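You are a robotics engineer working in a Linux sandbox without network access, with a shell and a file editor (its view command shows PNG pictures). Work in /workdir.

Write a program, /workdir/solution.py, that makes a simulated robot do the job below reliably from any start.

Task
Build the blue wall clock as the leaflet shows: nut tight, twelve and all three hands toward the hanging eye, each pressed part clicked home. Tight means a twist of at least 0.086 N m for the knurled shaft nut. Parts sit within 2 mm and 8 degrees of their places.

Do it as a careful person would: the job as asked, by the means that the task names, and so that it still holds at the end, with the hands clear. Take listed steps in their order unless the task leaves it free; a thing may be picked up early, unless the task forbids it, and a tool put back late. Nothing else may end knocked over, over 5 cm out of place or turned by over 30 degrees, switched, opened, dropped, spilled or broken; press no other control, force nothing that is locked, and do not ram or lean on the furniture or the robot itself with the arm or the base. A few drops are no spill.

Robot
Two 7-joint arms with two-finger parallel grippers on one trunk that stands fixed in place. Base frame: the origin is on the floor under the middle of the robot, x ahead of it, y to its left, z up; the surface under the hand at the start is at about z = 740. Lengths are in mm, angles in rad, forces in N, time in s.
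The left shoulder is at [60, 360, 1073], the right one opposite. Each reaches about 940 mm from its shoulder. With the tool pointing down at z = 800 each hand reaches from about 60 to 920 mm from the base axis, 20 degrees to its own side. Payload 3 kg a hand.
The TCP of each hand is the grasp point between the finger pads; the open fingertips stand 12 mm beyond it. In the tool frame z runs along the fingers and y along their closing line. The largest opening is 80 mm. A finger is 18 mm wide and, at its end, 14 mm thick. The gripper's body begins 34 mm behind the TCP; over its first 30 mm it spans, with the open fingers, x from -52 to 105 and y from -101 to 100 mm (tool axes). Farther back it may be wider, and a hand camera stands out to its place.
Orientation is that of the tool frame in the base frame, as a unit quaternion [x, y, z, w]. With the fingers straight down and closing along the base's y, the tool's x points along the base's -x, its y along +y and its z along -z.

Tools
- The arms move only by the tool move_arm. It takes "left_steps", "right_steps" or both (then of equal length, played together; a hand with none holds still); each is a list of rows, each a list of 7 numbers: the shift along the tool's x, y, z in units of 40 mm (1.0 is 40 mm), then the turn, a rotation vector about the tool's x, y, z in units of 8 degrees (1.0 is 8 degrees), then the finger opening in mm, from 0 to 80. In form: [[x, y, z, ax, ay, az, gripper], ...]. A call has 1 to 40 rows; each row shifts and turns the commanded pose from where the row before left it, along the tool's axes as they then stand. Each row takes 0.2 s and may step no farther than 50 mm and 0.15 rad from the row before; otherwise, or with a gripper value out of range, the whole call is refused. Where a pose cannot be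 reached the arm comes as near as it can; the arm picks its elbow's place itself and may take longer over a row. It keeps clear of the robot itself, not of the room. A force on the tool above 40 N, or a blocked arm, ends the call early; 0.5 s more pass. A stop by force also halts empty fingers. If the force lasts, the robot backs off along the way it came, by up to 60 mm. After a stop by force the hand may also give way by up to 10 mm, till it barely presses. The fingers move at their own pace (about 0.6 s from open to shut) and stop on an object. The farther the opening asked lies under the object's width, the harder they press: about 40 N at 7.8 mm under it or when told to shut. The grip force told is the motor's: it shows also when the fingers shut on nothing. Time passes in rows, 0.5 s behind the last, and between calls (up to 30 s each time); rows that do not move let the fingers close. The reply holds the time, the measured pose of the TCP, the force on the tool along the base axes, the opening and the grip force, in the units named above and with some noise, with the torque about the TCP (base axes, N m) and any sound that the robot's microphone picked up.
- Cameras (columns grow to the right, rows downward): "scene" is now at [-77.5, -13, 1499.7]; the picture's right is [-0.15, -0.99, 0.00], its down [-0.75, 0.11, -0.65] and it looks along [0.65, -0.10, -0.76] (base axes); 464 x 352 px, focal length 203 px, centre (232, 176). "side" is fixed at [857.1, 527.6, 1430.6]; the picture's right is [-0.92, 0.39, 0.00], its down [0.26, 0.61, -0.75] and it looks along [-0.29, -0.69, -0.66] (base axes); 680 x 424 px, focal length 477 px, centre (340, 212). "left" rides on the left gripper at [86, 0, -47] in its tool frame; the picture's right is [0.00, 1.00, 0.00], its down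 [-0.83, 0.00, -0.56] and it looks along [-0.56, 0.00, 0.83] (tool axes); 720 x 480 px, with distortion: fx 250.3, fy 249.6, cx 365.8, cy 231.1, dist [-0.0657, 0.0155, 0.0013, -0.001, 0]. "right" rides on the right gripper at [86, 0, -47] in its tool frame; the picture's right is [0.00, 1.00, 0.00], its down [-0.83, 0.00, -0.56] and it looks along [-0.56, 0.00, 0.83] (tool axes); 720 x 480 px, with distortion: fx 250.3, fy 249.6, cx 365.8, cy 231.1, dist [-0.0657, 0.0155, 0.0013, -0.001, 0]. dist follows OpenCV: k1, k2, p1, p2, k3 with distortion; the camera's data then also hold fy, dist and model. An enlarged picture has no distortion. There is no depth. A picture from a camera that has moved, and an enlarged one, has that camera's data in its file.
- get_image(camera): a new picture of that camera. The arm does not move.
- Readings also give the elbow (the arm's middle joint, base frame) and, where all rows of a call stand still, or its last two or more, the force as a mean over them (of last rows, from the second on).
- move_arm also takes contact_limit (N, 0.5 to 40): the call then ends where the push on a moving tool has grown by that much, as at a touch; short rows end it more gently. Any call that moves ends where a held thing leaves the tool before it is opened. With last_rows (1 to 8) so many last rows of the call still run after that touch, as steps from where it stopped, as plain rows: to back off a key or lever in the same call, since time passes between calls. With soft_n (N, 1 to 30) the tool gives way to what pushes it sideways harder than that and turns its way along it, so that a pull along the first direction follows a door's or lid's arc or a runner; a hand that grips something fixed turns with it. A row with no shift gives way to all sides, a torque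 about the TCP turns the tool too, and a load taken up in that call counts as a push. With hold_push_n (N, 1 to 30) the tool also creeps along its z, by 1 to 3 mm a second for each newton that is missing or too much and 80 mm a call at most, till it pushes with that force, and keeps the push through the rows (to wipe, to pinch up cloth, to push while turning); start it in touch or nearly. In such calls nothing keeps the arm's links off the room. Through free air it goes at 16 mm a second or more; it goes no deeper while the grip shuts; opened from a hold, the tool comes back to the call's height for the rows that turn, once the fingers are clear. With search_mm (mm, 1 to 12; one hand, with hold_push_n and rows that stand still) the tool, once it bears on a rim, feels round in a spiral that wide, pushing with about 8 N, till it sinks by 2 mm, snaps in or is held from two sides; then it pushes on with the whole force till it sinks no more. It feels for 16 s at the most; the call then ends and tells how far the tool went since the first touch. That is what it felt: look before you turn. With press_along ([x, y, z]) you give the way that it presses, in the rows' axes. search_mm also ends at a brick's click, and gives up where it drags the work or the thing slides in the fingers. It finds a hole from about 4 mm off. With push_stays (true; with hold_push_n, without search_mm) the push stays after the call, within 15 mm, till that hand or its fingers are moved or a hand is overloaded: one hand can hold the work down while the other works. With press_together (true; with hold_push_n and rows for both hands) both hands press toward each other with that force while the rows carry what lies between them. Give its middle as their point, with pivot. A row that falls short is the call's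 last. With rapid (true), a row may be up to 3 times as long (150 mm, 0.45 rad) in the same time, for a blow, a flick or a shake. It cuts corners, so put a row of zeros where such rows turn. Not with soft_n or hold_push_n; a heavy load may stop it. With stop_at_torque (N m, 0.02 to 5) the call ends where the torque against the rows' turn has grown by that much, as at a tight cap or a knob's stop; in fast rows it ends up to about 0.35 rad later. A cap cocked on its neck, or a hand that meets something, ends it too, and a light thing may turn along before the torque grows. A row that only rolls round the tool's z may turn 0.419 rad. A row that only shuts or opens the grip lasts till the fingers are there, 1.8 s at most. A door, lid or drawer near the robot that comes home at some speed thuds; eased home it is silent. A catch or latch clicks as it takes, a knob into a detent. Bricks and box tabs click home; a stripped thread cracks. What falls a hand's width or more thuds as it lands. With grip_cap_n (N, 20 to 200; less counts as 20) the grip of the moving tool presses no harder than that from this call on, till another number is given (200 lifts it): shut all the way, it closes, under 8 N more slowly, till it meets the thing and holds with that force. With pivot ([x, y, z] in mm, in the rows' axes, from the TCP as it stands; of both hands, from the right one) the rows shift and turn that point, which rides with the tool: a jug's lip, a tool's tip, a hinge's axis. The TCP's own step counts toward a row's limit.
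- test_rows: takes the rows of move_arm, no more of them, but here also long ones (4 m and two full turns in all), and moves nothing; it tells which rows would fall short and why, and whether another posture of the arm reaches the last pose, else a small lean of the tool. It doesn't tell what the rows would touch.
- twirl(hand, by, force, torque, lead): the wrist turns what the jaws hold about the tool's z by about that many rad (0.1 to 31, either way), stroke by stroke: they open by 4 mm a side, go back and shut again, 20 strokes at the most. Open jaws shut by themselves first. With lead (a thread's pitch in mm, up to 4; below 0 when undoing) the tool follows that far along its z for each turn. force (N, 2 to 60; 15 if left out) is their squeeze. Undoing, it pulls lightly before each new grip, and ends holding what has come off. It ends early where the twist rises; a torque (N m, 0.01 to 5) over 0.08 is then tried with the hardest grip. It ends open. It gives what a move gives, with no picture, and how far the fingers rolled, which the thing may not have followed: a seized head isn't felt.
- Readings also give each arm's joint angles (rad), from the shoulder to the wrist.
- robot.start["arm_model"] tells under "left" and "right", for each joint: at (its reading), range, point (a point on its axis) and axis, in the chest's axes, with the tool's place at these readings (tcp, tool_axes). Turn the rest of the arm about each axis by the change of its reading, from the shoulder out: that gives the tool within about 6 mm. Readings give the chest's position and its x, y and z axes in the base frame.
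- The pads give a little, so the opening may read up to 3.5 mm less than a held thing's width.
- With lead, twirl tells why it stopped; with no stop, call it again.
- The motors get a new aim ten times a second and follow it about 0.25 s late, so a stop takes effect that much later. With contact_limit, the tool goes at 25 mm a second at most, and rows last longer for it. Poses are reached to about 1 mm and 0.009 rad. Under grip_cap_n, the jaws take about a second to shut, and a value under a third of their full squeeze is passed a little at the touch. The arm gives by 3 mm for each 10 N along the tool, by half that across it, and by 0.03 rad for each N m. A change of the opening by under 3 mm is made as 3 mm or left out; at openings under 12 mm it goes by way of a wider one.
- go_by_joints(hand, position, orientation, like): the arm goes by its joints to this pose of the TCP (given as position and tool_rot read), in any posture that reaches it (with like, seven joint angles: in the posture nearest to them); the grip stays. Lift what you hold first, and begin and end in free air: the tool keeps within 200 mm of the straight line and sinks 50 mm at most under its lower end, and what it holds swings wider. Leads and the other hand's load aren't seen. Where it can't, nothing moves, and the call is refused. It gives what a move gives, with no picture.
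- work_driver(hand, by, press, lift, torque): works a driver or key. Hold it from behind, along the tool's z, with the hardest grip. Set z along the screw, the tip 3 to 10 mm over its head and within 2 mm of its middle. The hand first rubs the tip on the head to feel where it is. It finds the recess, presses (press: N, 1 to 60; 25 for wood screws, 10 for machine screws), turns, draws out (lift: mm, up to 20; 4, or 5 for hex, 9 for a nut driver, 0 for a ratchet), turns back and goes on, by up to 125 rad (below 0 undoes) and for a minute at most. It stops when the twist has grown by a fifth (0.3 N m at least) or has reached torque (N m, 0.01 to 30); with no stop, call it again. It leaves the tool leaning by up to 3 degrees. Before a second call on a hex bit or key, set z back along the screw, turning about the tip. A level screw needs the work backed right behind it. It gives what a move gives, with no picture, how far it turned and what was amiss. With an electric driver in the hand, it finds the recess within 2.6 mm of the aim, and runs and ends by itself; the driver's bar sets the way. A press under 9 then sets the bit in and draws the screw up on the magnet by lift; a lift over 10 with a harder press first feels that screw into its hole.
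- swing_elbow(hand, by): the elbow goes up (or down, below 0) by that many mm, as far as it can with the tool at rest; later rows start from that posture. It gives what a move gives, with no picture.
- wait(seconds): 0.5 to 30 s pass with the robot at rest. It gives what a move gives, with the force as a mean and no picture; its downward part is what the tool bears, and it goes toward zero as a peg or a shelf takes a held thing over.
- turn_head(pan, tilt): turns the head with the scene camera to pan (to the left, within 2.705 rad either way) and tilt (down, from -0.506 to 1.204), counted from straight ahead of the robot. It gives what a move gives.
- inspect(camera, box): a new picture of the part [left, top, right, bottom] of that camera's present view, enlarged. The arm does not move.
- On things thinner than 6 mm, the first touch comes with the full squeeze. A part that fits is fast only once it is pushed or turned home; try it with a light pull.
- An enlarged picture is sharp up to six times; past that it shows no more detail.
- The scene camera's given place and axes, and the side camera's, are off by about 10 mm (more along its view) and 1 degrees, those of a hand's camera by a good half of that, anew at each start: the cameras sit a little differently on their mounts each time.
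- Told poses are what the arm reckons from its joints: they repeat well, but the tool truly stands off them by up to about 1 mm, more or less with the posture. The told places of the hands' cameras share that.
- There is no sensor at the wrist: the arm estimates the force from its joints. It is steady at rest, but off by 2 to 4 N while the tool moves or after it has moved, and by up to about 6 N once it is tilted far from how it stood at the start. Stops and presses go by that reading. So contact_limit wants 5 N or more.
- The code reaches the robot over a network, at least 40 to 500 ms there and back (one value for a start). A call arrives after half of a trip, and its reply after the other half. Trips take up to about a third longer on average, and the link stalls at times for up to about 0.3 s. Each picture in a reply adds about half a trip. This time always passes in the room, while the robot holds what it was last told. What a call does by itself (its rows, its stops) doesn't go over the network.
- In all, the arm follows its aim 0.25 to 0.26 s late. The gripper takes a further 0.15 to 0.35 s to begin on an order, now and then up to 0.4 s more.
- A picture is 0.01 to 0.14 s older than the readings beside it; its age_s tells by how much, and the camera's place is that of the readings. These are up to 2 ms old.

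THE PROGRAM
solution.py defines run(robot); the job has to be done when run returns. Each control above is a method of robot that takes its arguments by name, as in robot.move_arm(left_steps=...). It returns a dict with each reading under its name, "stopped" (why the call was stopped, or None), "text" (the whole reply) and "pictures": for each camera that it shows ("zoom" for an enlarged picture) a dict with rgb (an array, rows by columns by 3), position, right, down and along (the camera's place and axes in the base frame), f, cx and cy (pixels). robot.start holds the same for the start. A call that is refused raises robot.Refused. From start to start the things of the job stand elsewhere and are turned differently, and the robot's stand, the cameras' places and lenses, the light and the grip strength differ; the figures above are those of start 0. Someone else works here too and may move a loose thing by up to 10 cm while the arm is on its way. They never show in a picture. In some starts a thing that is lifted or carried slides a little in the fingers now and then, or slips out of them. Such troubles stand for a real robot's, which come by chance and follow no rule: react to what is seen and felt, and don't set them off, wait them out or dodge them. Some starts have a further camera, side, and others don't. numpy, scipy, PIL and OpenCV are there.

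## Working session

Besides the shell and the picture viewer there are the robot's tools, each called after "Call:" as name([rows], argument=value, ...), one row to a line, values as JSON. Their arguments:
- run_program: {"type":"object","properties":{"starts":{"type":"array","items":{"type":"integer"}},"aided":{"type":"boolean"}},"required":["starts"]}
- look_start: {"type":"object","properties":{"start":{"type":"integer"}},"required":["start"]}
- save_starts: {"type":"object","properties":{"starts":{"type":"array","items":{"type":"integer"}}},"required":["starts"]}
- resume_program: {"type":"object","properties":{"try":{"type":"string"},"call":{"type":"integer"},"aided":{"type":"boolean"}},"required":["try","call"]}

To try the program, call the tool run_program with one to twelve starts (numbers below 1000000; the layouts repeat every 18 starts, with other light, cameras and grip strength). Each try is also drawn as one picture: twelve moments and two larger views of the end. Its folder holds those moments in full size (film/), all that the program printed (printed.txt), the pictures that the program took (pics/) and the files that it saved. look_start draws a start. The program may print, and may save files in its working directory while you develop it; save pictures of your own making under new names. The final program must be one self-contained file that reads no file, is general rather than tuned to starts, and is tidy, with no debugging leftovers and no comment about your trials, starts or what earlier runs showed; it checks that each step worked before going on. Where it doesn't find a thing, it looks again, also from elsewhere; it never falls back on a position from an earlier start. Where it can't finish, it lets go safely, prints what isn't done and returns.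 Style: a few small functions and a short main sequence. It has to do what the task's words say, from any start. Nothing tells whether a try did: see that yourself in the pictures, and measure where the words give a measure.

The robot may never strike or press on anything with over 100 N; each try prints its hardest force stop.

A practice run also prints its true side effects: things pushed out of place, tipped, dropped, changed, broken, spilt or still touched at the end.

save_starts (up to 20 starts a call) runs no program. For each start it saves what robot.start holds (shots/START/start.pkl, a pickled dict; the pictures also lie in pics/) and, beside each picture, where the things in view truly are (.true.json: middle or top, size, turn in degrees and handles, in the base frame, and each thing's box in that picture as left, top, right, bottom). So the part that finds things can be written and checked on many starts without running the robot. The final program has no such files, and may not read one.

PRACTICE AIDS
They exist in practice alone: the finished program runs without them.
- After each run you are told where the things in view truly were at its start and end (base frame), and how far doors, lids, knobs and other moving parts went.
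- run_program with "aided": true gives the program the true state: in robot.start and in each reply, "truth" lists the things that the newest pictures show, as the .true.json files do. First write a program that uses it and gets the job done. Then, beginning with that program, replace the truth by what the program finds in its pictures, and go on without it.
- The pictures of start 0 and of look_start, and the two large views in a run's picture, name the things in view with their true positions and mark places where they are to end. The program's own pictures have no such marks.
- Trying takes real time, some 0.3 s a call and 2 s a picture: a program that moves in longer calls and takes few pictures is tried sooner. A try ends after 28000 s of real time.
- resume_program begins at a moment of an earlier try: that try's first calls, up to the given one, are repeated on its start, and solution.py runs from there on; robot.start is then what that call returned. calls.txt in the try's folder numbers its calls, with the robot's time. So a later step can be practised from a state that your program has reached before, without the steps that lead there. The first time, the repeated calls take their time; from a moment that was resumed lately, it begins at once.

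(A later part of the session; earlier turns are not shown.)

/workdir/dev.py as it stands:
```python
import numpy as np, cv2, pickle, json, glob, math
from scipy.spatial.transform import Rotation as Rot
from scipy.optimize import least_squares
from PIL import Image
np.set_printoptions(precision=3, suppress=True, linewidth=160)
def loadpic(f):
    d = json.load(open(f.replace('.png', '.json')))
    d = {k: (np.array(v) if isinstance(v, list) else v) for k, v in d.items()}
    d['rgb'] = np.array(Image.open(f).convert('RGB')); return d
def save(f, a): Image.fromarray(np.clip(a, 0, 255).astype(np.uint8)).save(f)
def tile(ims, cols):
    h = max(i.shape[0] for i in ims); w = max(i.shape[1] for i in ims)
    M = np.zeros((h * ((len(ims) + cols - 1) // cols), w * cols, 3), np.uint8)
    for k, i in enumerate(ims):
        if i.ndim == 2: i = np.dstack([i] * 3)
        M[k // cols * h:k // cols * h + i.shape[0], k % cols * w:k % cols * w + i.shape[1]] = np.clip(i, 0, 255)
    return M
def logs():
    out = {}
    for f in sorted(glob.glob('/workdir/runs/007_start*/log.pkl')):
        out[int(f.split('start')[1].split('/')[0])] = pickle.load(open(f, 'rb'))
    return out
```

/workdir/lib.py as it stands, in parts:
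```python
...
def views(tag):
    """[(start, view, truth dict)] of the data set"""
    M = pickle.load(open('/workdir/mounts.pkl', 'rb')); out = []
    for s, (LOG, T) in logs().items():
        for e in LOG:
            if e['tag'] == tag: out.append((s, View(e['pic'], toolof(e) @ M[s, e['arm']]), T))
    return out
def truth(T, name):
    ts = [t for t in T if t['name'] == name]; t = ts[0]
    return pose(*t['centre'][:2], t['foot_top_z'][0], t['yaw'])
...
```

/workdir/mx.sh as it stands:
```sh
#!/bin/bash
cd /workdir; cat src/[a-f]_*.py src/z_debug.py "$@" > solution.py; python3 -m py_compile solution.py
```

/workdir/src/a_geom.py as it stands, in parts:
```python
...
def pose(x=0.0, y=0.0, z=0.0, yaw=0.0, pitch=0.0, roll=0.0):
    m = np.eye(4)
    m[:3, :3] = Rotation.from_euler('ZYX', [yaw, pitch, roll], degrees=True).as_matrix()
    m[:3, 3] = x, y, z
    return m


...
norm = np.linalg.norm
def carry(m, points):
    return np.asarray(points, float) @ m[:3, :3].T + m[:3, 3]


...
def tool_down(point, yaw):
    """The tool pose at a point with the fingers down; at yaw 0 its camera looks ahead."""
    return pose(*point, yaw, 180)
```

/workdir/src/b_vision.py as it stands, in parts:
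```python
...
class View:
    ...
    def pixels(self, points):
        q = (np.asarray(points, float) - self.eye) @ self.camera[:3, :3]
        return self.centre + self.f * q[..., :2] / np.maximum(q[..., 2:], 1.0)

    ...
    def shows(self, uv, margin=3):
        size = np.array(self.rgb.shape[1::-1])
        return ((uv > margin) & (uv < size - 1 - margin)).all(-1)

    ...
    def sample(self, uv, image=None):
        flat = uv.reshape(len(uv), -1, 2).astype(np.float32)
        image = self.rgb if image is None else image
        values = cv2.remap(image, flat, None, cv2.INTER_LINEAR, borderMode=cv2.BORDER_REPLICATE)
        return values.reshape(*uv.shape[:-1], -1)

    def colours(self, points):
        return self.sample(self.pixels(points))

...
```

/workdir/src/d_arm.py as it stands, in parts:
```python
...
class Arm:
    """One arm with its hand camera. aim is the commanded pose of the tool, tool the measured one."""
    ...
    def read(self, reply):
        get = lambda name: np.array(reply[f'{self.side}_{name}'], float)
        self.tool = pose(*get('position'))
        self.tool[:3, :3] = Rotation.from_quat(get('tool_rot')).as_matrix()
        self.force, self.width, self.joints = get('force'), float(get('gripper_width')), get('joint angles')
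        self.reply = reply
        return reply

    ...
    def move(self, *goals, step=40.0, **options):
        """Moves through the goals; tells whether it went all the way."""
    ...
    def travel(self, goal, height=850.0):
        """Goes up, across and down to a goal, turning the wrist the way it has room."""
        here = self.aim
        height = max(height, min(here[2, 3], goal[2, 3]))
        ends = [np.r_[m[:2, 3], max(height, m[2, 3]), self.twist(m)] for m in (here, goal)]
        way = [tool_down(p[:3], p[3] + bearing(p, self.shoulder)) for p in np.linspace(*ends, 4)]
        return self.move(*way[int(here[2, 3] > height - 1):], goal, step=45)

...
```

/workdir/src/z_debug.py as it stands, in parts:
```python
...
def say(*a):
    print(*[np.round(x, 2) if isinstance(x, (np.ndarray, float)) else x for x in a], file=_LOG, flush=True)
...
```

View /tmp/a.png

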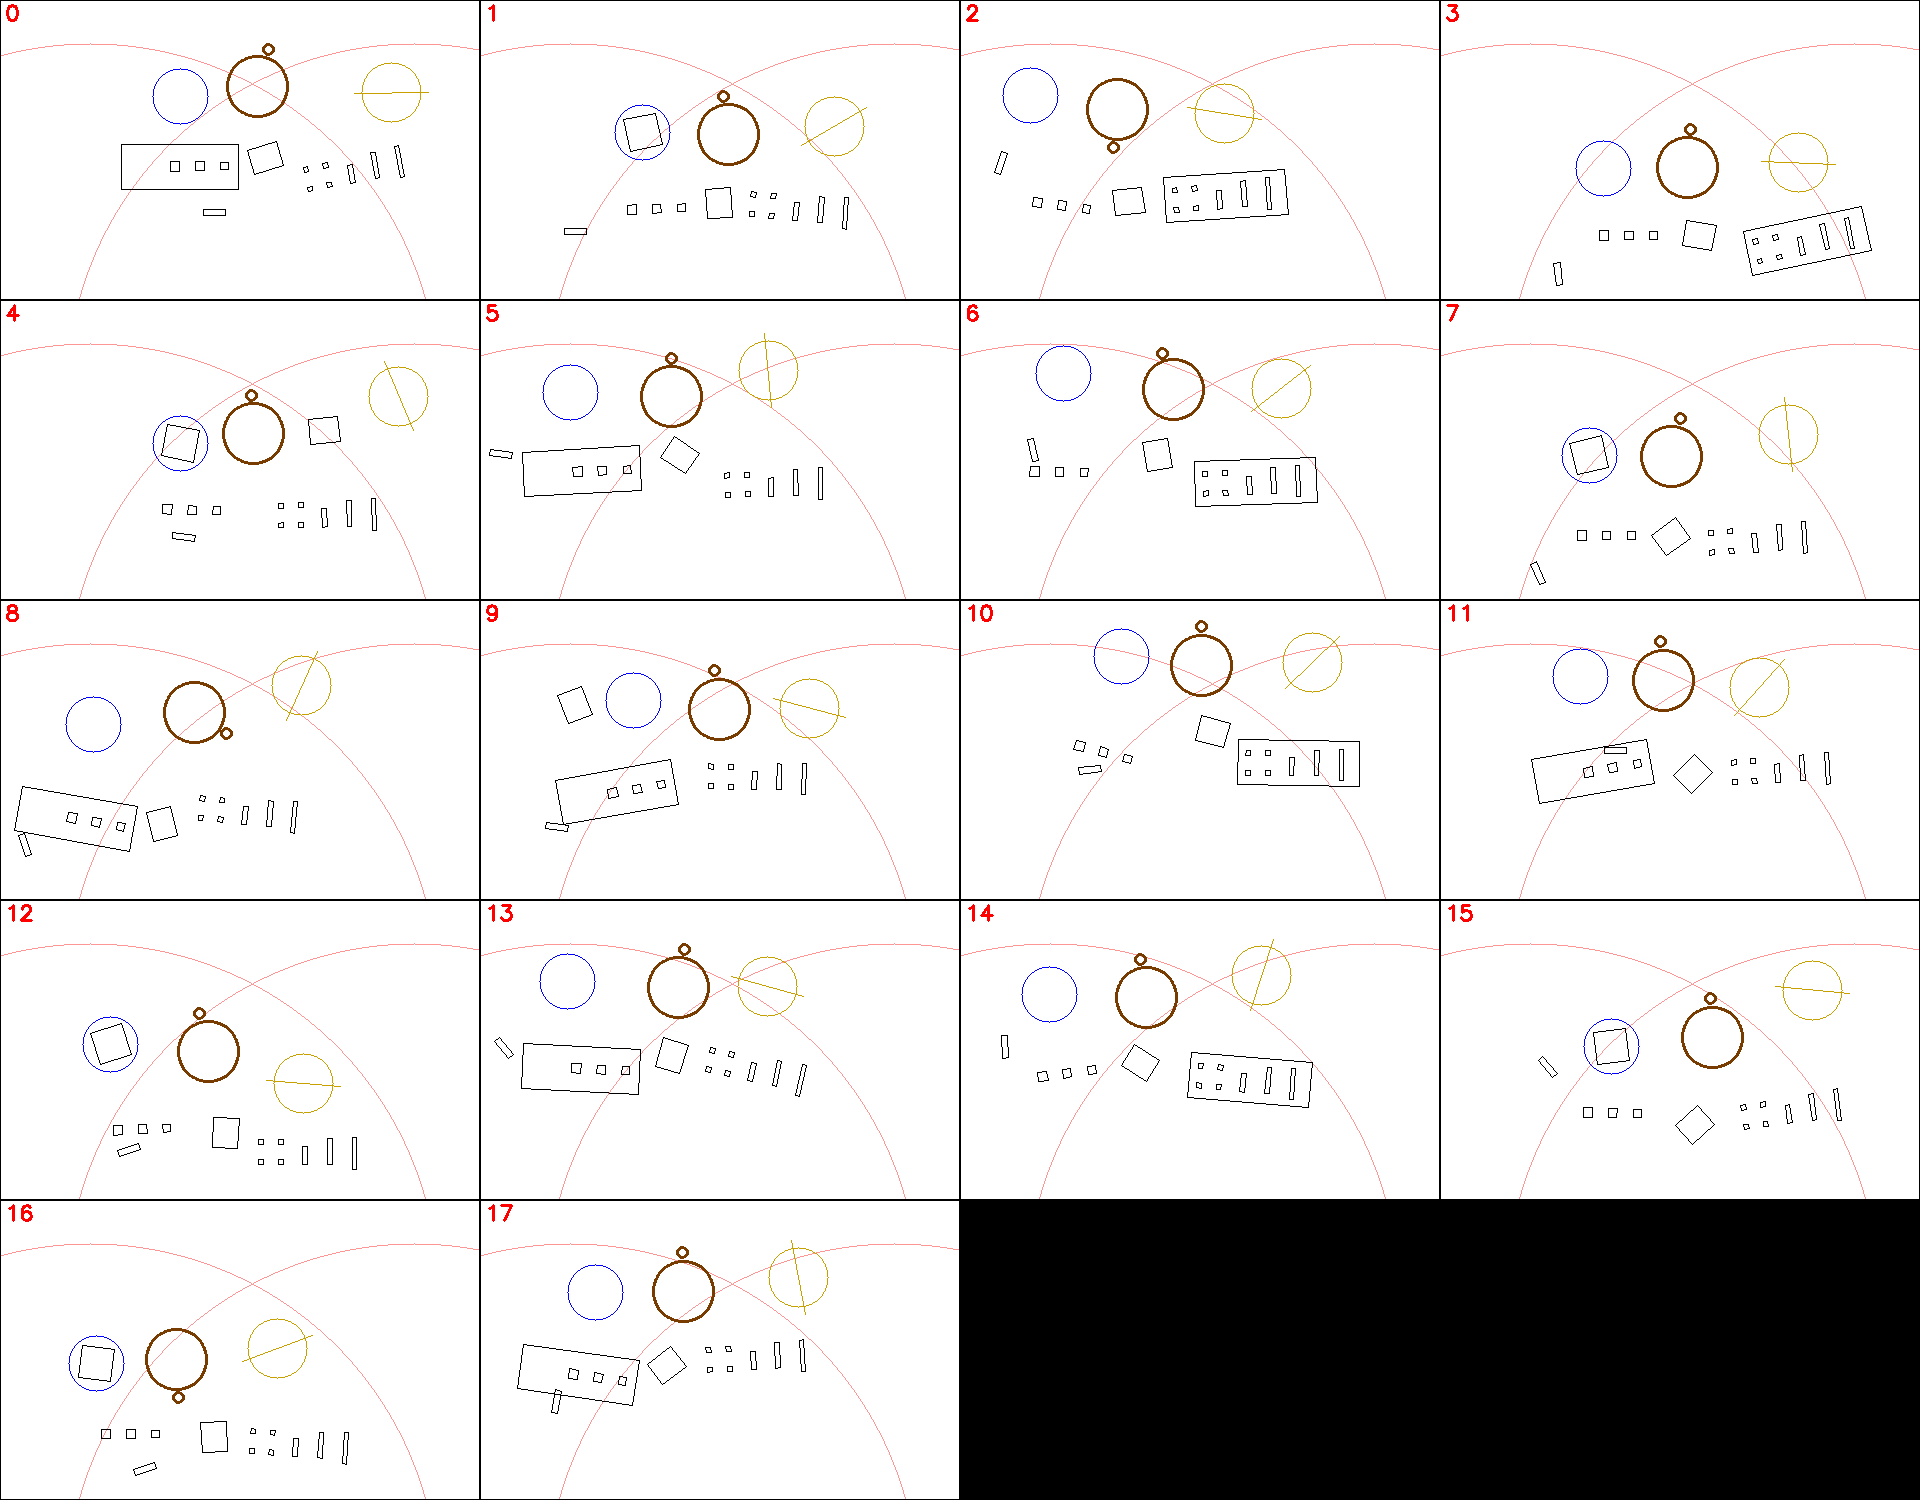

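```bash
cd /workdir
cat > t19.py <<'E'
from lib import *
V=views('surveyz')
def feat(c):
    L=np.log(np.asarray(c,float)+6); return np.stack([L[...,0]-L[...,1],L[...,2]-L[...,1],L.mean(-1)],-1)
ring=lambda r,z,n=12:[(r*math.cos(a),r*math.sin(a),z) for a in np.arange(n)*2*np.pi/n]
S={'case':('wooden clock case',-13.5,ring(48,5)),'dial':('blue dial pan',0,ring(22,8)),'bezel':('glazed clock bezel',0,ring(63.5,12)),'mov':('quartz clock movement',-5,ring(14,17)),
'batG':('clock battery',0,[(-15,0,10),(-8,0,10),(0,0,10)]),'batY':('clock battery',0,[(18,0,10)]),'rub':('rubber shaft washer',0,ring(7.5,1.5)),'brass':('brass shaft washer',0,ring(7.2,.6)),'nut':('knurled shaft nut',0,ring(6.4,5.5)),
'stud':('hour stud',0,ring(1.5,11)),'short':('short clock hand',-15,[(0,y,.8) for y in (15,20,25)]),'long':('long clock hand',-23.5,[(0,y,.8) for y in (25,32,38)]),'sweep':('sweep hand',-19,ring(1,3.5)),'board':('brass shaft washer',0,ring(26,-9))}
out={k:[] for k in S}
for s,v,T in V:
    c=truth(T,'wooden clock case'); X,Y=np.meshgrid(np.arange(-200,60,5),np.arange(-330,330,5)); P=np.stack([X+c[0,3],Y+c[1,3],X*0+740],-1)
    f=feat(v.colours(P)).reshape(-1,3); f=f[v.shows(v.pixels(P)).ravel()]
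    H,a,b=np.histogram2d(f[:,0],f[:,1],bins=np.arange(-.6,.6,.03)); H=ndimage.gaussian_filter(H,1); i,j=np.unravel_index(H.argmax(),H.shape)
    mat=np.median(f[(abs(f[:,0]-a[i]-.015)<.06)&(abs(f[:,1]-b[j]-.015)<.06)],0); print(s,mat.round(2),end=' ')
    for k,(n,dy,pts) in S.items():
        m=truth(T,n)@pose(y=dy)
        if abs(m[1,3]-v.eye[1])<300: out[k].append(np.median(feat(v.colours(carry(m,pts))),0)-mat)
print()
for k,a in out.items(): a=np.array(a); print(k,len(a),np.median(a,0).round(2),a.min(0).round(2),a.max(0).round(2))
E
python3 t19.py
```

```text
18 [ 0.03 -0.    4.4 ] 18 [ 0.02 -0.    4.4 ] 19 [-0.02  0.02  4.14] 19 [-0.01  0.    4.18] 22 [0.03 0.01 4.19] 22 [0.02 0.02 4.23] 24 [-0.01 -0.02  4.38] 24 [ 0.06 -0.02  4.4 ] 26 [0.   0.01 4.43] 26 [-0.04  0.03  4.42] 27 [ 0.02 -0.01  4.8 ] 27 [-0.06  0.02  4.64] 33 [-0.05  0.03  4.16] 33 [-0.06  0.04  4.3 ] 35 [ 0.03 -0.    4.26] 35 [ 0.07 -0.03  4.31] 
case 11 [ 0.35 -0.3  -0.25] [ 0.33 -0.32 -0.31] [ 0.36 -0.27 -0.13]
dial 8 [-0.24  0.61 -0.07] [-0.34  0.54 -0.27] [-0.14  0.68  0.01]
bezel 8 [ 0.24 -0.7   0.34] [ 0.23 -0.71  0.12] [ 0.25 -0.67  0.45]
mov 10 [ 0.05 -0.06 -0.33] [ 0.04 -0.08 -0.37] [ 0.07 -0.05 -0.17]
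batG 8 [-0.47 -0.39  0.12] [-0.66 -0.48 -0.1 ] [-0.37 -0.32  0.23]
batY 8 [ 0.23 -0.95  0.45] [ 0.03 -1.18  0.28] [ 0.24 -0.82  0.52]
rub 8 [ 0.82 -0.22  0.02] [ 0.8  -0.24 -0.11] [ 0.88 -0.2   0.15]
brass 8 [ 0.21 -0.66  0.75] [-0.01 -0.7   0.47] [ 0.24 -0.03  0.89]
nut 8 [ 0.06 -0.09  0.94] [-0.01 -0.1   0.54] [ 0.08 -0.    1.11]
stud 9 [ 0.24 -0.71  0.59] [ 0.01 -0.76  0.33] [ 0.25 -0.57  0.82]
short 9 [ 0.05 -0.09  0.98] [ 0.03 -0.11  0.84] [ 0.07 -0.04  1.11]
long 8 [ 0.05 -0.1   0.97] [ 0.04 -0.11  0.8 ] [ 0.07 -0.05  1.08]
sweep 8 [ 0.83 -0.19  0.25] [ 0.57 -0.22  0.14] [ 0.98 -0.13  0.38]
board 8 [ 0.25 -0.38  0.38] [ 0.22 -0.39  0.28] [ 0.26 -0.36  0.52]
```

```bash
cd /workdir && cat > x6.py <<'E'
def run(robot):
    A = Arm(robot, 'left'); R = Arm(robot, 'right')
    R.move(tool_down((420, -520, 1080), 0))
    def test(A, goal):
        rows = A.rows([goal], 30)[:40]
        r = robot.test_rows(**{A.side + '_steps': rows}); return len(rows), r
    A.move(tool_down((560, 200, 860), 0))
    for z in (756, 800, 900):
        for b, tw in ((-25, 25), (-25, -100), (-60, 60)):
            d = np.array([math.cos(math.radians(b)), math.sin(math.radians(b))])
            A.move(tool_down((*(A.shoulder + 600 * d), 860), b + tw))
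            out = []
            for dist in (770, 785, 800, 815):
                n, r = test(A, tool_down((*(A.shoulder + dist * d), z), b + tw)); out.append((dist, n, r['text'][:170].replace('\n', ' ')))
            say(z, b, tw, *[f'\n    {o}' for o in out])
    for tw in (0, -90, -180, 90):
        A.travel(tool_down((480, 380, 860), tw))
        for dist in (290, 260, 230, 200):
            n, r = test(A, tool_down((60 + dist, 385, 756), tw)); say('near', tw, dist, n, r['text'][:170].replace('\n', ' '))
    say({k: v for k, v in r.items()})
E
./mx.sh x6.py && python3 mock.py 12 2>&1 | tail -3
```

```text
mock ok
```

Call:
run_program(starts=[7])

```text
start 7: the program ran to its end; ended at 55 s after 67 calls; force stops 0; side effects: none; picture: runs/014_start7/film.png
truly, at the start (base frame, mm): wooden clock case middle [596.0, 42.0, 751.0], turned -104.0 degrees; rubber shaft washer middle [407.0, 245.0, 760.0], turned -90.0 degrees; blue dial pan middle [585.0, 228.0, 760.0], turned -77.0 degrees; brass shaft washer middle [407.0, 190.0, 760.0], turned -90.0 degrees; quartz clock movement middle [404.0, 46.0, 759.0], turned -144.0 degrees; clock battery middle [323.0, 342.0, 747.0], turned 23.0 degrees; knurled shaft nut middle [407.0, 135.0, 762.0], turned -90.0 degrees; hour stud middle [412.0, -42.0, 761.0], turned -86.0 degrees; hour stud middle [369.0, -45.0, 761.0], turned -86.0 degrees; hour stud middle [416.0, -85.0, 761.0], turned -86.0 degrees; hour stud middle [372.0, -88.0, 761.0], turned -86.0 degrees; short clock hand middle [390.0, -140.0, 760.0], turned -86.0 degrees; long clock hand middle [403.0, -195.0, 760.0], turned -86.0 degrees; sweep hand middle [403.0, -250.0, 761.0], turned -86.0 degrees; glazed clock bezel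 middle [631.0, -214.0, 747.0], turned -174.0 degrees; dial rest middle [585.0, 228.0, 746.0], turned -77.0 degrees
truly, at the end (base frame, mm): wooden clock case middle [596.0, 42.0, 751.0], turned -104.0 degrees; rubber shaft washer middle [407.0, 245.0, 760.0], turned -90.0 degrees; blue dial pan middle [585.0, 228.0, 760.0], turned -77.0 degrees; brass shaft washer middle [407.0, 190.0, 760.0], turned -90.0 degrees; quartz clock movement middle [404.0, 46.0, 759.0], turned -144.0 degrees; clock battery middle [323.0, 342.0, 747.0], turned 23.0 degrees; knurled shaft nut middle [407.0, 135.0, 762.0], turned -90.0 degrees; hour stud middle [412.0, -42.0, 761.0], turned -86.0 degrees; hour stud middle [369.0, -45.0, 761.0], turned -86.0 degrees; hour stud middle [416.0, -85.0, 761.0], turned -86.0 degrees; hour stud middle [372.0, -88.0, 761.0], turned -86.0 degrees; short clock hand middle [390.0, -140.0, 760.0], turned -86.0 degrees; long clock hand middle [403.0, -195.0, 760.0], turned -86.0 degrees; sweep hand middle [403.0, -250.0, 761.0], turned -86.0 degrees; glazed clock bezel middle [631.0, -214.0, 747.0], turned -174.0 degrees; long diver strap middle [475.0, 519.0, 761.0], turned -90.0 degrees
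```

```bash
cd /workdir; grep -v "^  t" runs/014_start7/log.txt | cut -c1-210 | awk '{k=$0; sub(/.*, .left/,"",k)} {print}' | head -70
```

```text
756 -25 25 
    (770, 7, 'every row is in reach') 
    (785, 8, 'every row is in reach') 
    (800, 8, 'every row is in reach') 
    (815, 8, 'left hand would fall short: row 8 (row 8: the arm is stretched; short by 17.0 mm and 0.0 rad; no clear posture reaches the last pose from here; it does with the tool turn')
756 -25 -100 
    (770, 7, 'every row is in reach') 
    (785, 8, 'every row is in reach') 
    (800, 8, 'every row is in reach') 
    (815, 8, 'left hand would fall short: row 8 (row 8: the arm is stretched; short by 17.0 mm and 0.0 rad; no clear posture reaches the last pose from here; it does with the tool turn')
756 -60 60 
    (770, 7, 'every row is in reach') 
    (785, 8, 'every row is in reach') 
    (800, 8, 'every row is in reach') 
    (815, 8, 'left hand would fall short: row 8 (row 8: the arm is stretched; short by 17.0 mm and 0.0 rad; no clear posture reaches the last pose from here; it does with the tool turn')
800 -25 25 
    (770, 7, 'every row is in reach') 
    (785, 7, 'every row is in reach') 
    (800, 7, 'every row is in reach') 
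    (815, 8, 'left hand would fall short: row 8 (row 8: the arm is stretched; short by 12.0 mm and 0.0 rad; no clear posture reaches the last pose from here; it does with the tool turn')
800 -25 -100 
    (770, 7, 'every row is in reach') 
    (785, 7, 'every row is in reach') 
    (800, 7, 'every row is in reach') 
    (815, 8, 'left hand would fall short: row 8 (row 8: the arm is stretched; short by 12.0 mm and 0.0 rad; no clear posture reaches the last pose from here; it does with the tool turn')
800 -60 60 
    (770, 7, 'every row is in reach') 
    (785, 7, 'every row is in reach') 
    (800, 7, 'every row is in reach') 
    (815, 8, 'left hand would fall short: row 8 (row 8: the arm is stretched; short by 11.0 mm and 0.0 rad; no clear posture reaches the last pose from here; it does with the tool turn')
900 -25 25 
    (770, 6, 'every row is in reach') 
    (785, 7, 'every row is in reach') 
    (800, 7, 'every row is in reach') 
    (815, 8, 'left hand would fall short: row 8 (row 8: the arm is stretched; short by 10.0 mm and 0.0 rad; no clear posture reaches the last pose from here; it does with the tool turn')
900 -25 -100 
    (770, 6, 'every row is in reach') 
    (785, 7, 'every row is in reach') 
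    (800, 7, 'every row is in reach') 
    (815, 8, 'left hand would fall short: row 8 (row 8: the arm is stretched; short by 10.0 mm and 0.0 rad; no clear posture reaches the last pose from here; it does with the tool turn')
900 -60 60 
    (770, 6, 'every row is in reach') 
    (785, 7, 'every row is in reach') 
    (800, 7, 'every row is in reach') 
    (815, 8, 'left hand would fall short: row 8 (row 8: the arm is stretched; short by 9.0 mm and 0.0 rad; no clear posture reaches the last pose from here; it does with the tool turne')
near 0 290 6 every row is in reach
near 0 260 7 every row is in reach
near 0 230 8 every row is in reach
near 0 200 9 left hand would fall short: row 9 (row 9: the arm would meet the robot's body; short by 7.0 mm and 0.0 rad; no clear posture reaches the last pose from here; it does with
near -90 290 6 every row is in reach
near -90 260 7 every row is in reach
near -90 230 8 every row is in reach
near -90 200 9 every row is in reach
near -180 290 6 every row is in reach
near -180 260 7 every row is in reach
near -180 230 8 every row is in reach
near -180 200 9 every row is in reach
near 90 290 6 every row is in reach
near 90 260 7 every row is in reach
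near 90 230 8 every row is in reach
near 90 200 9 every row is in reach
{'stopped': None, 'text': 'every row is in reach', 'every row is in reach': '', 'pictures': {}}
```

```bash
cd /workdir
cat > src/bb_colour.py <<'E'


# ---------------------------------------------------------------- colour patches and their search
# A tint is log(red / green), log(blue / green) and the log of the brightness over the mat's.

BROWN = (0.35, -0.3, -0.25)
BLUE = (-0.24, 0.61, -0.07)
BRASS = (0.24, -0.8, 0.6)
BLACK = (0.05, -0.06, -0.65)
LEAF = (-0.5, -0.4, 0.1)
SCARLET = (0.85, -0.2, 0.15)
WHITE = (0.05, -0.09, 0.95)


def patch(tint, radius, hole=0.0, start=(0, 0), end=(0, 0)):
    """What lies within a radius of a line, but for a hole; as weights against its surroundings."""
    def weights(points):
        way = np.subtract(end, start)
        share = ((points - start) @ way / max(way @ way, 1e-9)).clip(0, 1)
        distance = norm(points - start - share[..., None] * way, axis=-1)
        inside = (distance >= hole) & (distance <= radius)
        around = (distance > radius + 2) & (distance < radius + 8) | (distance < hole - 2)
        return inside / inside.sum() - around / around.sum()
    return tint, weights


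def likely_poses(view, part, centre, radius, pitch=1.25):
    """The places within a radius of a centre where a part's patches match best, with their scores."""
    grid = lambda half: np.dstack(np.meshgrid(*[np.arange(-round(half / pitch), round(half / pitch) + 1) * pitch] * 2))
    floor, window = grid(radius) + centre[:2], grid(part.size + 10)
    uv = view.pixels(np.dstack([floor, np.full(floor.shape[:2], part.top)]))
    logs = np.log(view.sample(uv) + 6)
    red, green, blue = np.moveaxis(logs, -1, 0)
    usual = np.median(logs[view.shows(uv) & (np.abs(red - green) < 0.15) & (np.abs(blue - green) < 0.15)])
    tints = np.dstack([red - green, blue - green, logs.mean(-1) - usual])
    likeness = [np.exp(-(((tints - tint) / (0.2, 0.25, 0.45)) ** 2).sum(-1)) * view.shows(uv) for tint, _ in part.patches]
    turns = np.arange(0, 360, 360 if part.round else 10)
    scores = np.array([sum(cv2.filter2D(like, -1, weights(window @ pose(yaw=turn)[:2, :2]))
                           for like, (_, weights) in zip(likeness, part.patches)) for turn in turns])
    best = scores.max(0)
    peaks = np.argwhere((best == ndimage.maximum_filter(best, 21)) & (best > 0.1))
    found = [(best[i, j], pose(*floor[i, j], part.rest, turns[scores[:, i, j].argmax()])) for i, j in peaks]
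    return sorted(found, key=lambda entry: -entry[0])
E
cat > t20.py <<'E'
from lib import *
import time, types, sys
P=lambda size,rest,top,rnd,*patches: types.SimpleNamespace(size=size,rest=rest,top=top,round=rnd,patches=patches)
S={'wooden clock case':(-13.5,P(97,740,752,1,patch(BROWN,66,36))),
'blue dial pan':(0,P(65,754,760,1,patch(BLUE,62))),
'glazed clock bezel':(0,P(84,740,752,1,patch(BRASS,67,60))),
'quartz clock movement':(-5,P(40,740,752,1,patch(BLACK,29))),
'clock battery':(0,P(27,747,750,0,patch(LEAF,6,0,(-19,0),(5,0)),patch(BRASS,6,0,(17,0),(18,0)))),
'rubber shaft washer':(0,P(12,759,760,1,patch(SCARLET,10.5,4.5))),
'brass shaft washer':(0,P(11,759,760,1,patch(BRASS,9.5,4.5),patch(WHITE,9.5,4.5))),
'knurled shaft nut':(0,P(10,759,764,1,patch(WHITE,8.5,4.3))),
'hour stud':(0,P(8,767,767,1,patch(BRASS,5),patch(WHITE,5))),
'short clock hand':(-15,P(36,759,760,0,patch(WHITE,3.5,0,(0,7),(0,28)),patch(WHITE,6,2.5))),
'long clock hand':(-23.5,P(53,759,760,0,patch(WHITE,2.6,0,(0,7),(0,46)),patch(WHITE,5.3,2))),
'sweep hand':(-19,P(57,759,761,0,patch(SCARLET,1.3,0,(0,-12),(0,48)),patch(SCARLET,4.3)))}
V=views('surveyz')
for n,(dy,p) in S.items():
    out=[]; t0=time.time()
    for s,v,T in V:
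        ms=[pose(*t['centre'],t['yaw'])@pose(y=dy) for t in T if t['name']==n]
        ms=[m for m in ms if abs(m[1,3]-v.eye[1])<280]
        if not ms: continue
        C=likely_poses(v,p,np.array([560,v.eye[1]]),320)
        d=[min(norm(c[:2,3]-m[:2,3]) for m in ms) for _,c in C]
        k=[i for i,x in enumerate(d) if x<9]; bad=[sc for (sc,_),x in zip(C,d) if x>=9]
        out.append(f'{k[-1]-len(k)+1}:{C[k[-1]][0]:.2f}/{(bad+[0])[0]:.2f}({max(d[i] for i in k):.0f})' if k else f'MISS{s}')
    print(n[:12],f'{(time.time()-t0)/len(out):.1f}s',' '.join(out))
E
python3 t20.py
```

```text
Traceback (most recent call last):
  File "/workdir/t20.py", line 4, in <module>
    S={'wooden clock case':(-13.5,P(97,740,752,1,patch(BROWN,66,36))),
                                                 ^^^^^
NameError: name 'patch' is not defined. Did you mean: 'math'?
```

```bash
cd /workdir && mv src/bb_colour.py src/b_where.py && python3 t20.py
```

```text
wooden clock 0.1s MISS18 0:0.17/0.14(4) MISS22 0:0.18/0.17(7) MISS26 0:0.20/0.19(3) 3:0.10/0.13(7) 4:0.15/0.20(8)
blue dial pa 0.1s 0:0.48/0.18(5) 0:0.47/0.39(5) MISS22 0:0.35/0.00(4) 0:0.39/0.38(6) 0:0.48/0.18(4) 0:0.40/0.38(6) 0:0.43/0.00(5)
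glazed clock 0.1s 0:0.36/0.00(1) 0:0.55/0.00(2) 0:0.50/0.00(2) MISS24 0:0.40/0.00(2) 0:0.31/0.00(2) 0:0.42/0.00(1) MISS35
quartz clock 0.1s MISS18 MISS19 MISS22 MISS24 MISS26 MISS27 6:0.15/0.38(9) MISS35
clock batter 0.8s 0:1.11/0.62(2) 0:0.58/0.34(1) 0:1.31/0.61(2) 0:0.67/0.29(7) 0:1.24/0.67(3) 0:0.78/0.35(2) 0:1.04/0.41(2) 0:1.07/0.58(2)
rubber shaft 0.1s 0:0.66/0.00(2) 0:0.71/0.00(1) 0:0.70/0.00(1) 0:0.50/0.00(2) 0:0.79/0.00(0) 0:0.58/0.00(0) 0:0.69/0.00(1) 0:0.43/0.00(2)
brass shaft  0.1s 1:0.51/0.78(1) 5:0.42/0.84(2) 1:0.68/0.76(2) 0:0.61/0.47(2) 1:0.55/0.83(1) 0:0.56/0.50(1) 1:0.55/0.86(1) 1:0.58/0.86(1)
knurled shaf 0.1s 0:0.87/0.44(1) 0:0.90/0.47(1) 0:0.84/0.62(1) 2:0.41/0.53(2) 0:0.92/0.48(1) 1:0.55/0.57(2) 0:0.93/0.45(1) 0:0.92/0.44(2)
hour stud 0.1s 39:0.14/0.61(3) 3:0.63/0.80(2) 3:0.56/0.77(1) 19:0.27/0.47(1) 19:0.13/0.29(2) 5:0.49/0.69(1) 21:0.24/0.40(1) 5:0.37/0.56(2) 17:0.34/0.72(1) 6:0.40/0.59(1) 23:0.11/0.43(3)
short clock  0.8s 0:1.19/1.02(2) 0:1.55/1.32(1) 0:1.56/1.44(2) 4:0.46/0.57(2) 0:1.45/1.20(2) 0:1.42/1.28(2) 0:1.20/1.03(3) 0:1.43/1.31(1) 3:0.63/0.86(4)
long clock h 1.0s 0:1.16/1.00(3) 0:1.45/1.29(3) 0:1.56/1.25(1) 7:0.40/0.59(2) 0:1.41/1.18(1) 0:1.14/0.95(2) 0:1.45/1.17(0) 12:0.44/0.88(4)
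sweep hand 1.2s 0:0.84/0.28(1) 0:0.85/0.16(3) 0:0.82/0.28(2) 0:0.57/0.12(1) 0:0.91/0.17(1) MISS27 0:0.73/0.15(3) 0:0.46/0.16(1)
```

```bash
cd /workdir && cat > t21.py <<'E'
from lib import *
V=views('surveyz'); rows=[]
for s,v,T in V:
    for n,dy in (('wooden clock case',-13.5),('quartz clock movement',-5)):
        m=truth(T,n)@pose(y=dy)
        if abs(m[1,3]-v.eye[1])>290: continue
        g=np.arange(-90,90,1.25); X,Y=np.meshgrid(g,g); c=v.colours(np.stack([X+m[0,3],Y+m[1,3],X*0+752],-1))
        L=np.log(c+6); r,gr,b=np.moveaxis(L,-1,0); u=np.median(L[(abs(r-gr)<.15)&(abs(b-gr)<.15)])
        t=np.dstack([r-gr,b-gr,L.mean(-1)-u]); d=np.hypot(X,Y)
        sel=(d>42)&(d<64) if 'case' in n else d<26
        print(s,n[:6],np.percentile(t[sel],[20,50,80],axis=0).T.round(2).tolist())
        rows.append(np.hstack([c*1.3,np.dstack([128+200*t[...,2]]*3)]))
save('/tmp/a.png',tile(rows,5))
E
python3 t21.py
```

```text
18 wooden [[0.36, 0.39, 0.43], [-0.39, -0.33, -0.29], [-0.69, -0.35, -0.16]]
18 quartz [[0.05, 0.07, 0.09], [-0.13, -0.08, -0.05], [-0.6, -0.27, -0.01]]
19 wooden [[0.33, 0.36, 0.43], [-0.41, -0.31, -0.27], [-0.76, -0.39, -0.17]]
19 quartz [[0.03, 0.03, 0.04], [-0.08, -0.05, -0.04], [-0.57, -0.36, -0.17]]
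19 wooden [[0.32, 0.36, 0.42], [-0.4, -0.32, -0.28], [-0.74, -0.38, -0.17]]
22 wooden [[0.36, 0.39, 0.43], [-0.36, -0.31, -0.27], [-0.59, -0.33, -0.15]]
22 quartz [[0.07, 0.08, 0.1], [-0.07, -0.05, -0.04], [-0.51, -0.37, 0.02]]
24 wooden [[0.35, 0.38, 0.41], [-0.43, -0.37, -0.33], [-0.6, -0.38, -0.22]]
24 quartz [[0.03, 0.04, 0.05], [-0.1, -0.08, -0.07], [-0.5, -0.37, -0.12]]
26 wooden [[0.32, 0.35, 0.41], [-0.37, -0.29, -0.24], [-0.61, -0.37, -0.19]]
26 quartz [[0.04, 0.06, 0.07], [-0.08, -0.06, -0.05], [-0.31, -0.19, -0.01]]
27 wooden [[0.34, 0.37, 0.43], [-0.39, -0.31, -0.28], [-0.82, -0.34, -0.16]]
27 quartz [[0.05, 0.06, 0.08], [-0.1, -0.06, -0.05], [-0.52, -0.3, -0.14]]
27 wooden [[0.27, 0.3, 0.35], [-0.36, -0.29, -0.25], [-0.85, -0.34, -0.15]]
33 wooden [[0.26, 0.28, 0.33], [-0.3, -0.24, -0.21], [-0.63, -0.32, -0.14]]
33 quartz [[-0.03, -0.02, -0.01], [-0.05, -0.01, -0.0], [-0.35, -0.27, -0.01]]
35 wooden [[0.37, 0.4, 0.43], [-0.37, -0.33, -0.28], [-0.65, -0.35, -0.16]]
35 quartz [[0.07, 0.08, 0.09], [-0.09, -0.07, -0.05], [-0.31, -0.2, 0.02]]
```

View /tmp/a.png

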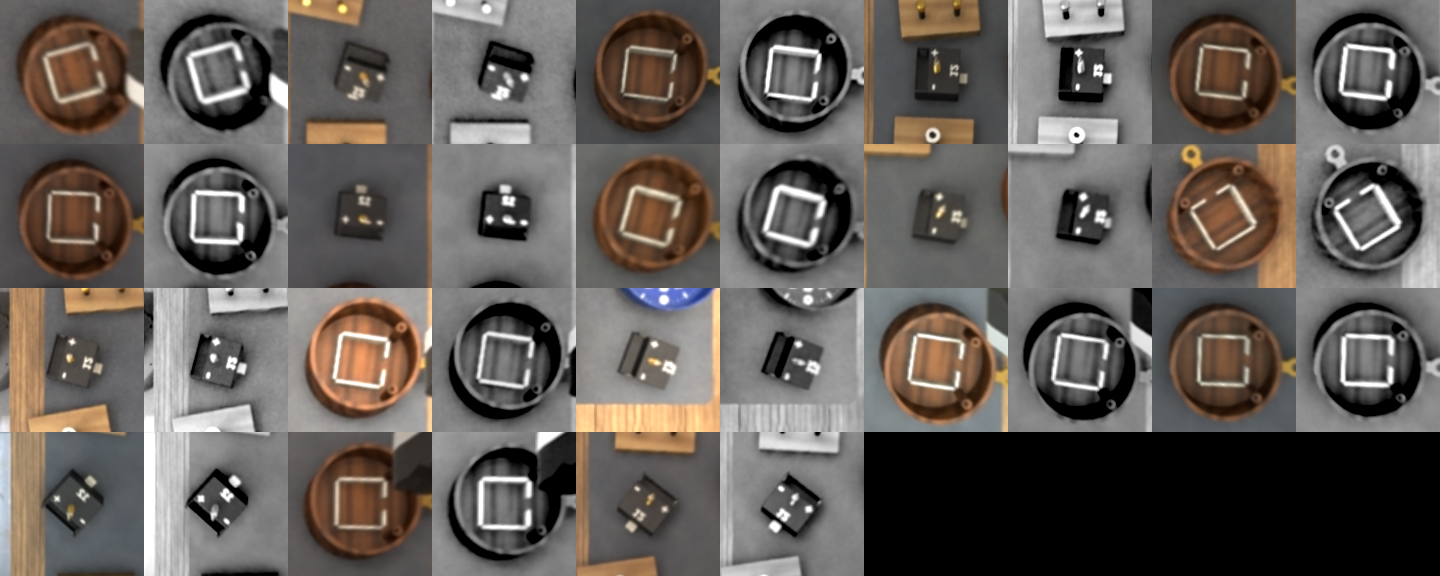

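```bash
cd /workdir && python3 - <<'E'
s=open('src/b_where.py').read()
s=s.replace("(distance < radius + 8)","(distance < radius * 1.2 + 7)")
s=s.replace("""    usual = np.median(logs[view.shows(uv) & (np.abs(red - green) < 0.15) & (np.abs(blue - green) < 0.15)])
""","""    grey = view.shows(uv) & (np.ptp(logs, axis=-1) < 0.2) & (floor[..., 0] > centre[0])
    usual = np.percentile(logs[grey], 40) if grey.any() else logs.mean()
""")
s=s.replace("BROWN = (0.35, -0.3, -0.25)","BROWN = (0.4, -0.28, -0.4)")
open('src/b_where.py','w').write(s)
s=open('t20.py').read()
s=s.replace("patch(BROWN,66,36)","patch(BROWN,64)").replace("P(40,740,752,1,patch(BLACK,29))","P(45,740,757,0,patch(BLACK,27),patch(WHITE,4,0,(-2,21),(2,21)),patch(WHITE,4,0,(0,33),(0,33)),patch(WHITE,3,0,(21,-4),(21,-4)),patch(WHITE,2.5,0,(-21.5,-3),(-21.5,-3)))").replace("P(65,754","P(80,754").replace("x<9","x<13").replace("x>=9","x>=13")
open('t20.py','w').write(s)
E
python3 t20.py
```

```text
wooden clock 0.1s 0:0.47/0.22(9) 0:0.39/0.18(5) 0:0.49/0.14(8) 0:0.40/0.19(8) 0:0.44/0.00(9) 0:0.30/0.16(7) 0:0.31/0.17(9) 0:0.45/0.21(8)
blue dial pa 0.1s 0:0.51/0.20(3) 0:0.49/0.20(4) MISS22 0:0.45/0.00(2) 0:0.45/0.00(4) 0:0.50/0.19(1) 0:0.42/0.38(4) 0:0.49/0.00(4)
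glazed clock 0.1s 0:0.48/0.00(1) 0:0.62/0.00(2) 0:0.57/0.00(2) 0:0.32/0.00(2) 0:0.48/0.00(2) 0:0.38/0.00(2) 0:0.48/0.00(1) 0:0.28/0.00(3)
quartz clock 2.9s 0:1.22/1.21(2) 0:1.48/1.46(1) 0:1.57/1.33(1) 0:2.19/1.49(3) 0:1.52/1.21(1) 0:1.22/1.19(1) 0:1.64/1.39(1) 0:2.16/1.38(1)
clock batter 0.8s 0:1.22/0.70(2) 0:0.60/0.38(1) 0:1.39/0.70(2) 0:0.90/0.39(7) 0:1.25/0.68(3) 0:0.89/0.48(1) 0:1.10/0.44(2) 0:1.26/0.71(2)
rubber shaft 0.1s 0:0.81/0.00(2) 0:0.76/0.00(1) 0:0.82/0.00(1) 0:0.63/0.00(2) 0:0.80/0.00(0) 0:0.71/0.00(0) 0:0.73/0.00(1) 0:0.63/0.00(2)
brass shaft  0.1s 7:0.39/0.81(2) 11:0.40/0.86(2) 2:0.56/0.83(3) 0:0.69/0.53(2) 1:0.54/0.84(1) 0:0.73/0.66(1) 1:0.52/0.86(1) 1:0.65/0.77(1)
knurled shaf 0.1s 0:0.89/0.59(1) 0:0.92/0.50(1) 0:0.89/0.66(1) 1:0.60/0.67(2) 0:0.92/0.49(1) 1:0.71/0.74(2) 0:0.92/0.47(1) 0:0.79/0.48(2)
hour stud 0.1s 50:0.13/0.69(3) 2:0.65/0.80(2) 3:0.56/0.73(2) 13:0.38/0.62(3) 6:0.51/0.69(2) 6:0.52/0.70(1) 29:0.29/0.52(0) 6:0.46/0.62(2) 27:0.31/0.70(1) 4:0.54/0.80(1) 11:0.45/0.70(3)
short clock  1.0s 0:1.42/1.23(2) 0:1.54/1.34(1) 0:1.50/1.38(2) 0:1.44/1.26(2) 0:1.49/1.22(2) 0:1.51/1.38(2) 0:1.36/1.20(3) 0:1.42/1.32(1) 0:1.42/1.22(4)
long clock h 1.4s 0:1.38/1.18(3) 0:1.46/1.27(3) 0:1.50/1.22(1) 0:1.38/1.18(2) 0:1.49/1.24(1) 0:1.33/1.10(2) 0:1.43/1.16(0) 0:1.29/1.16(4)
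sweep hand 1.5s 0:0.83/0.30(1) 0:0.79/0.15(3) 0:0.73/0.27(2) 0:0.90/0.24(1) 0:0.93/0.18(1) MISS27 0:0.68/0.14(3) 0:0.96/0.41(1)
```

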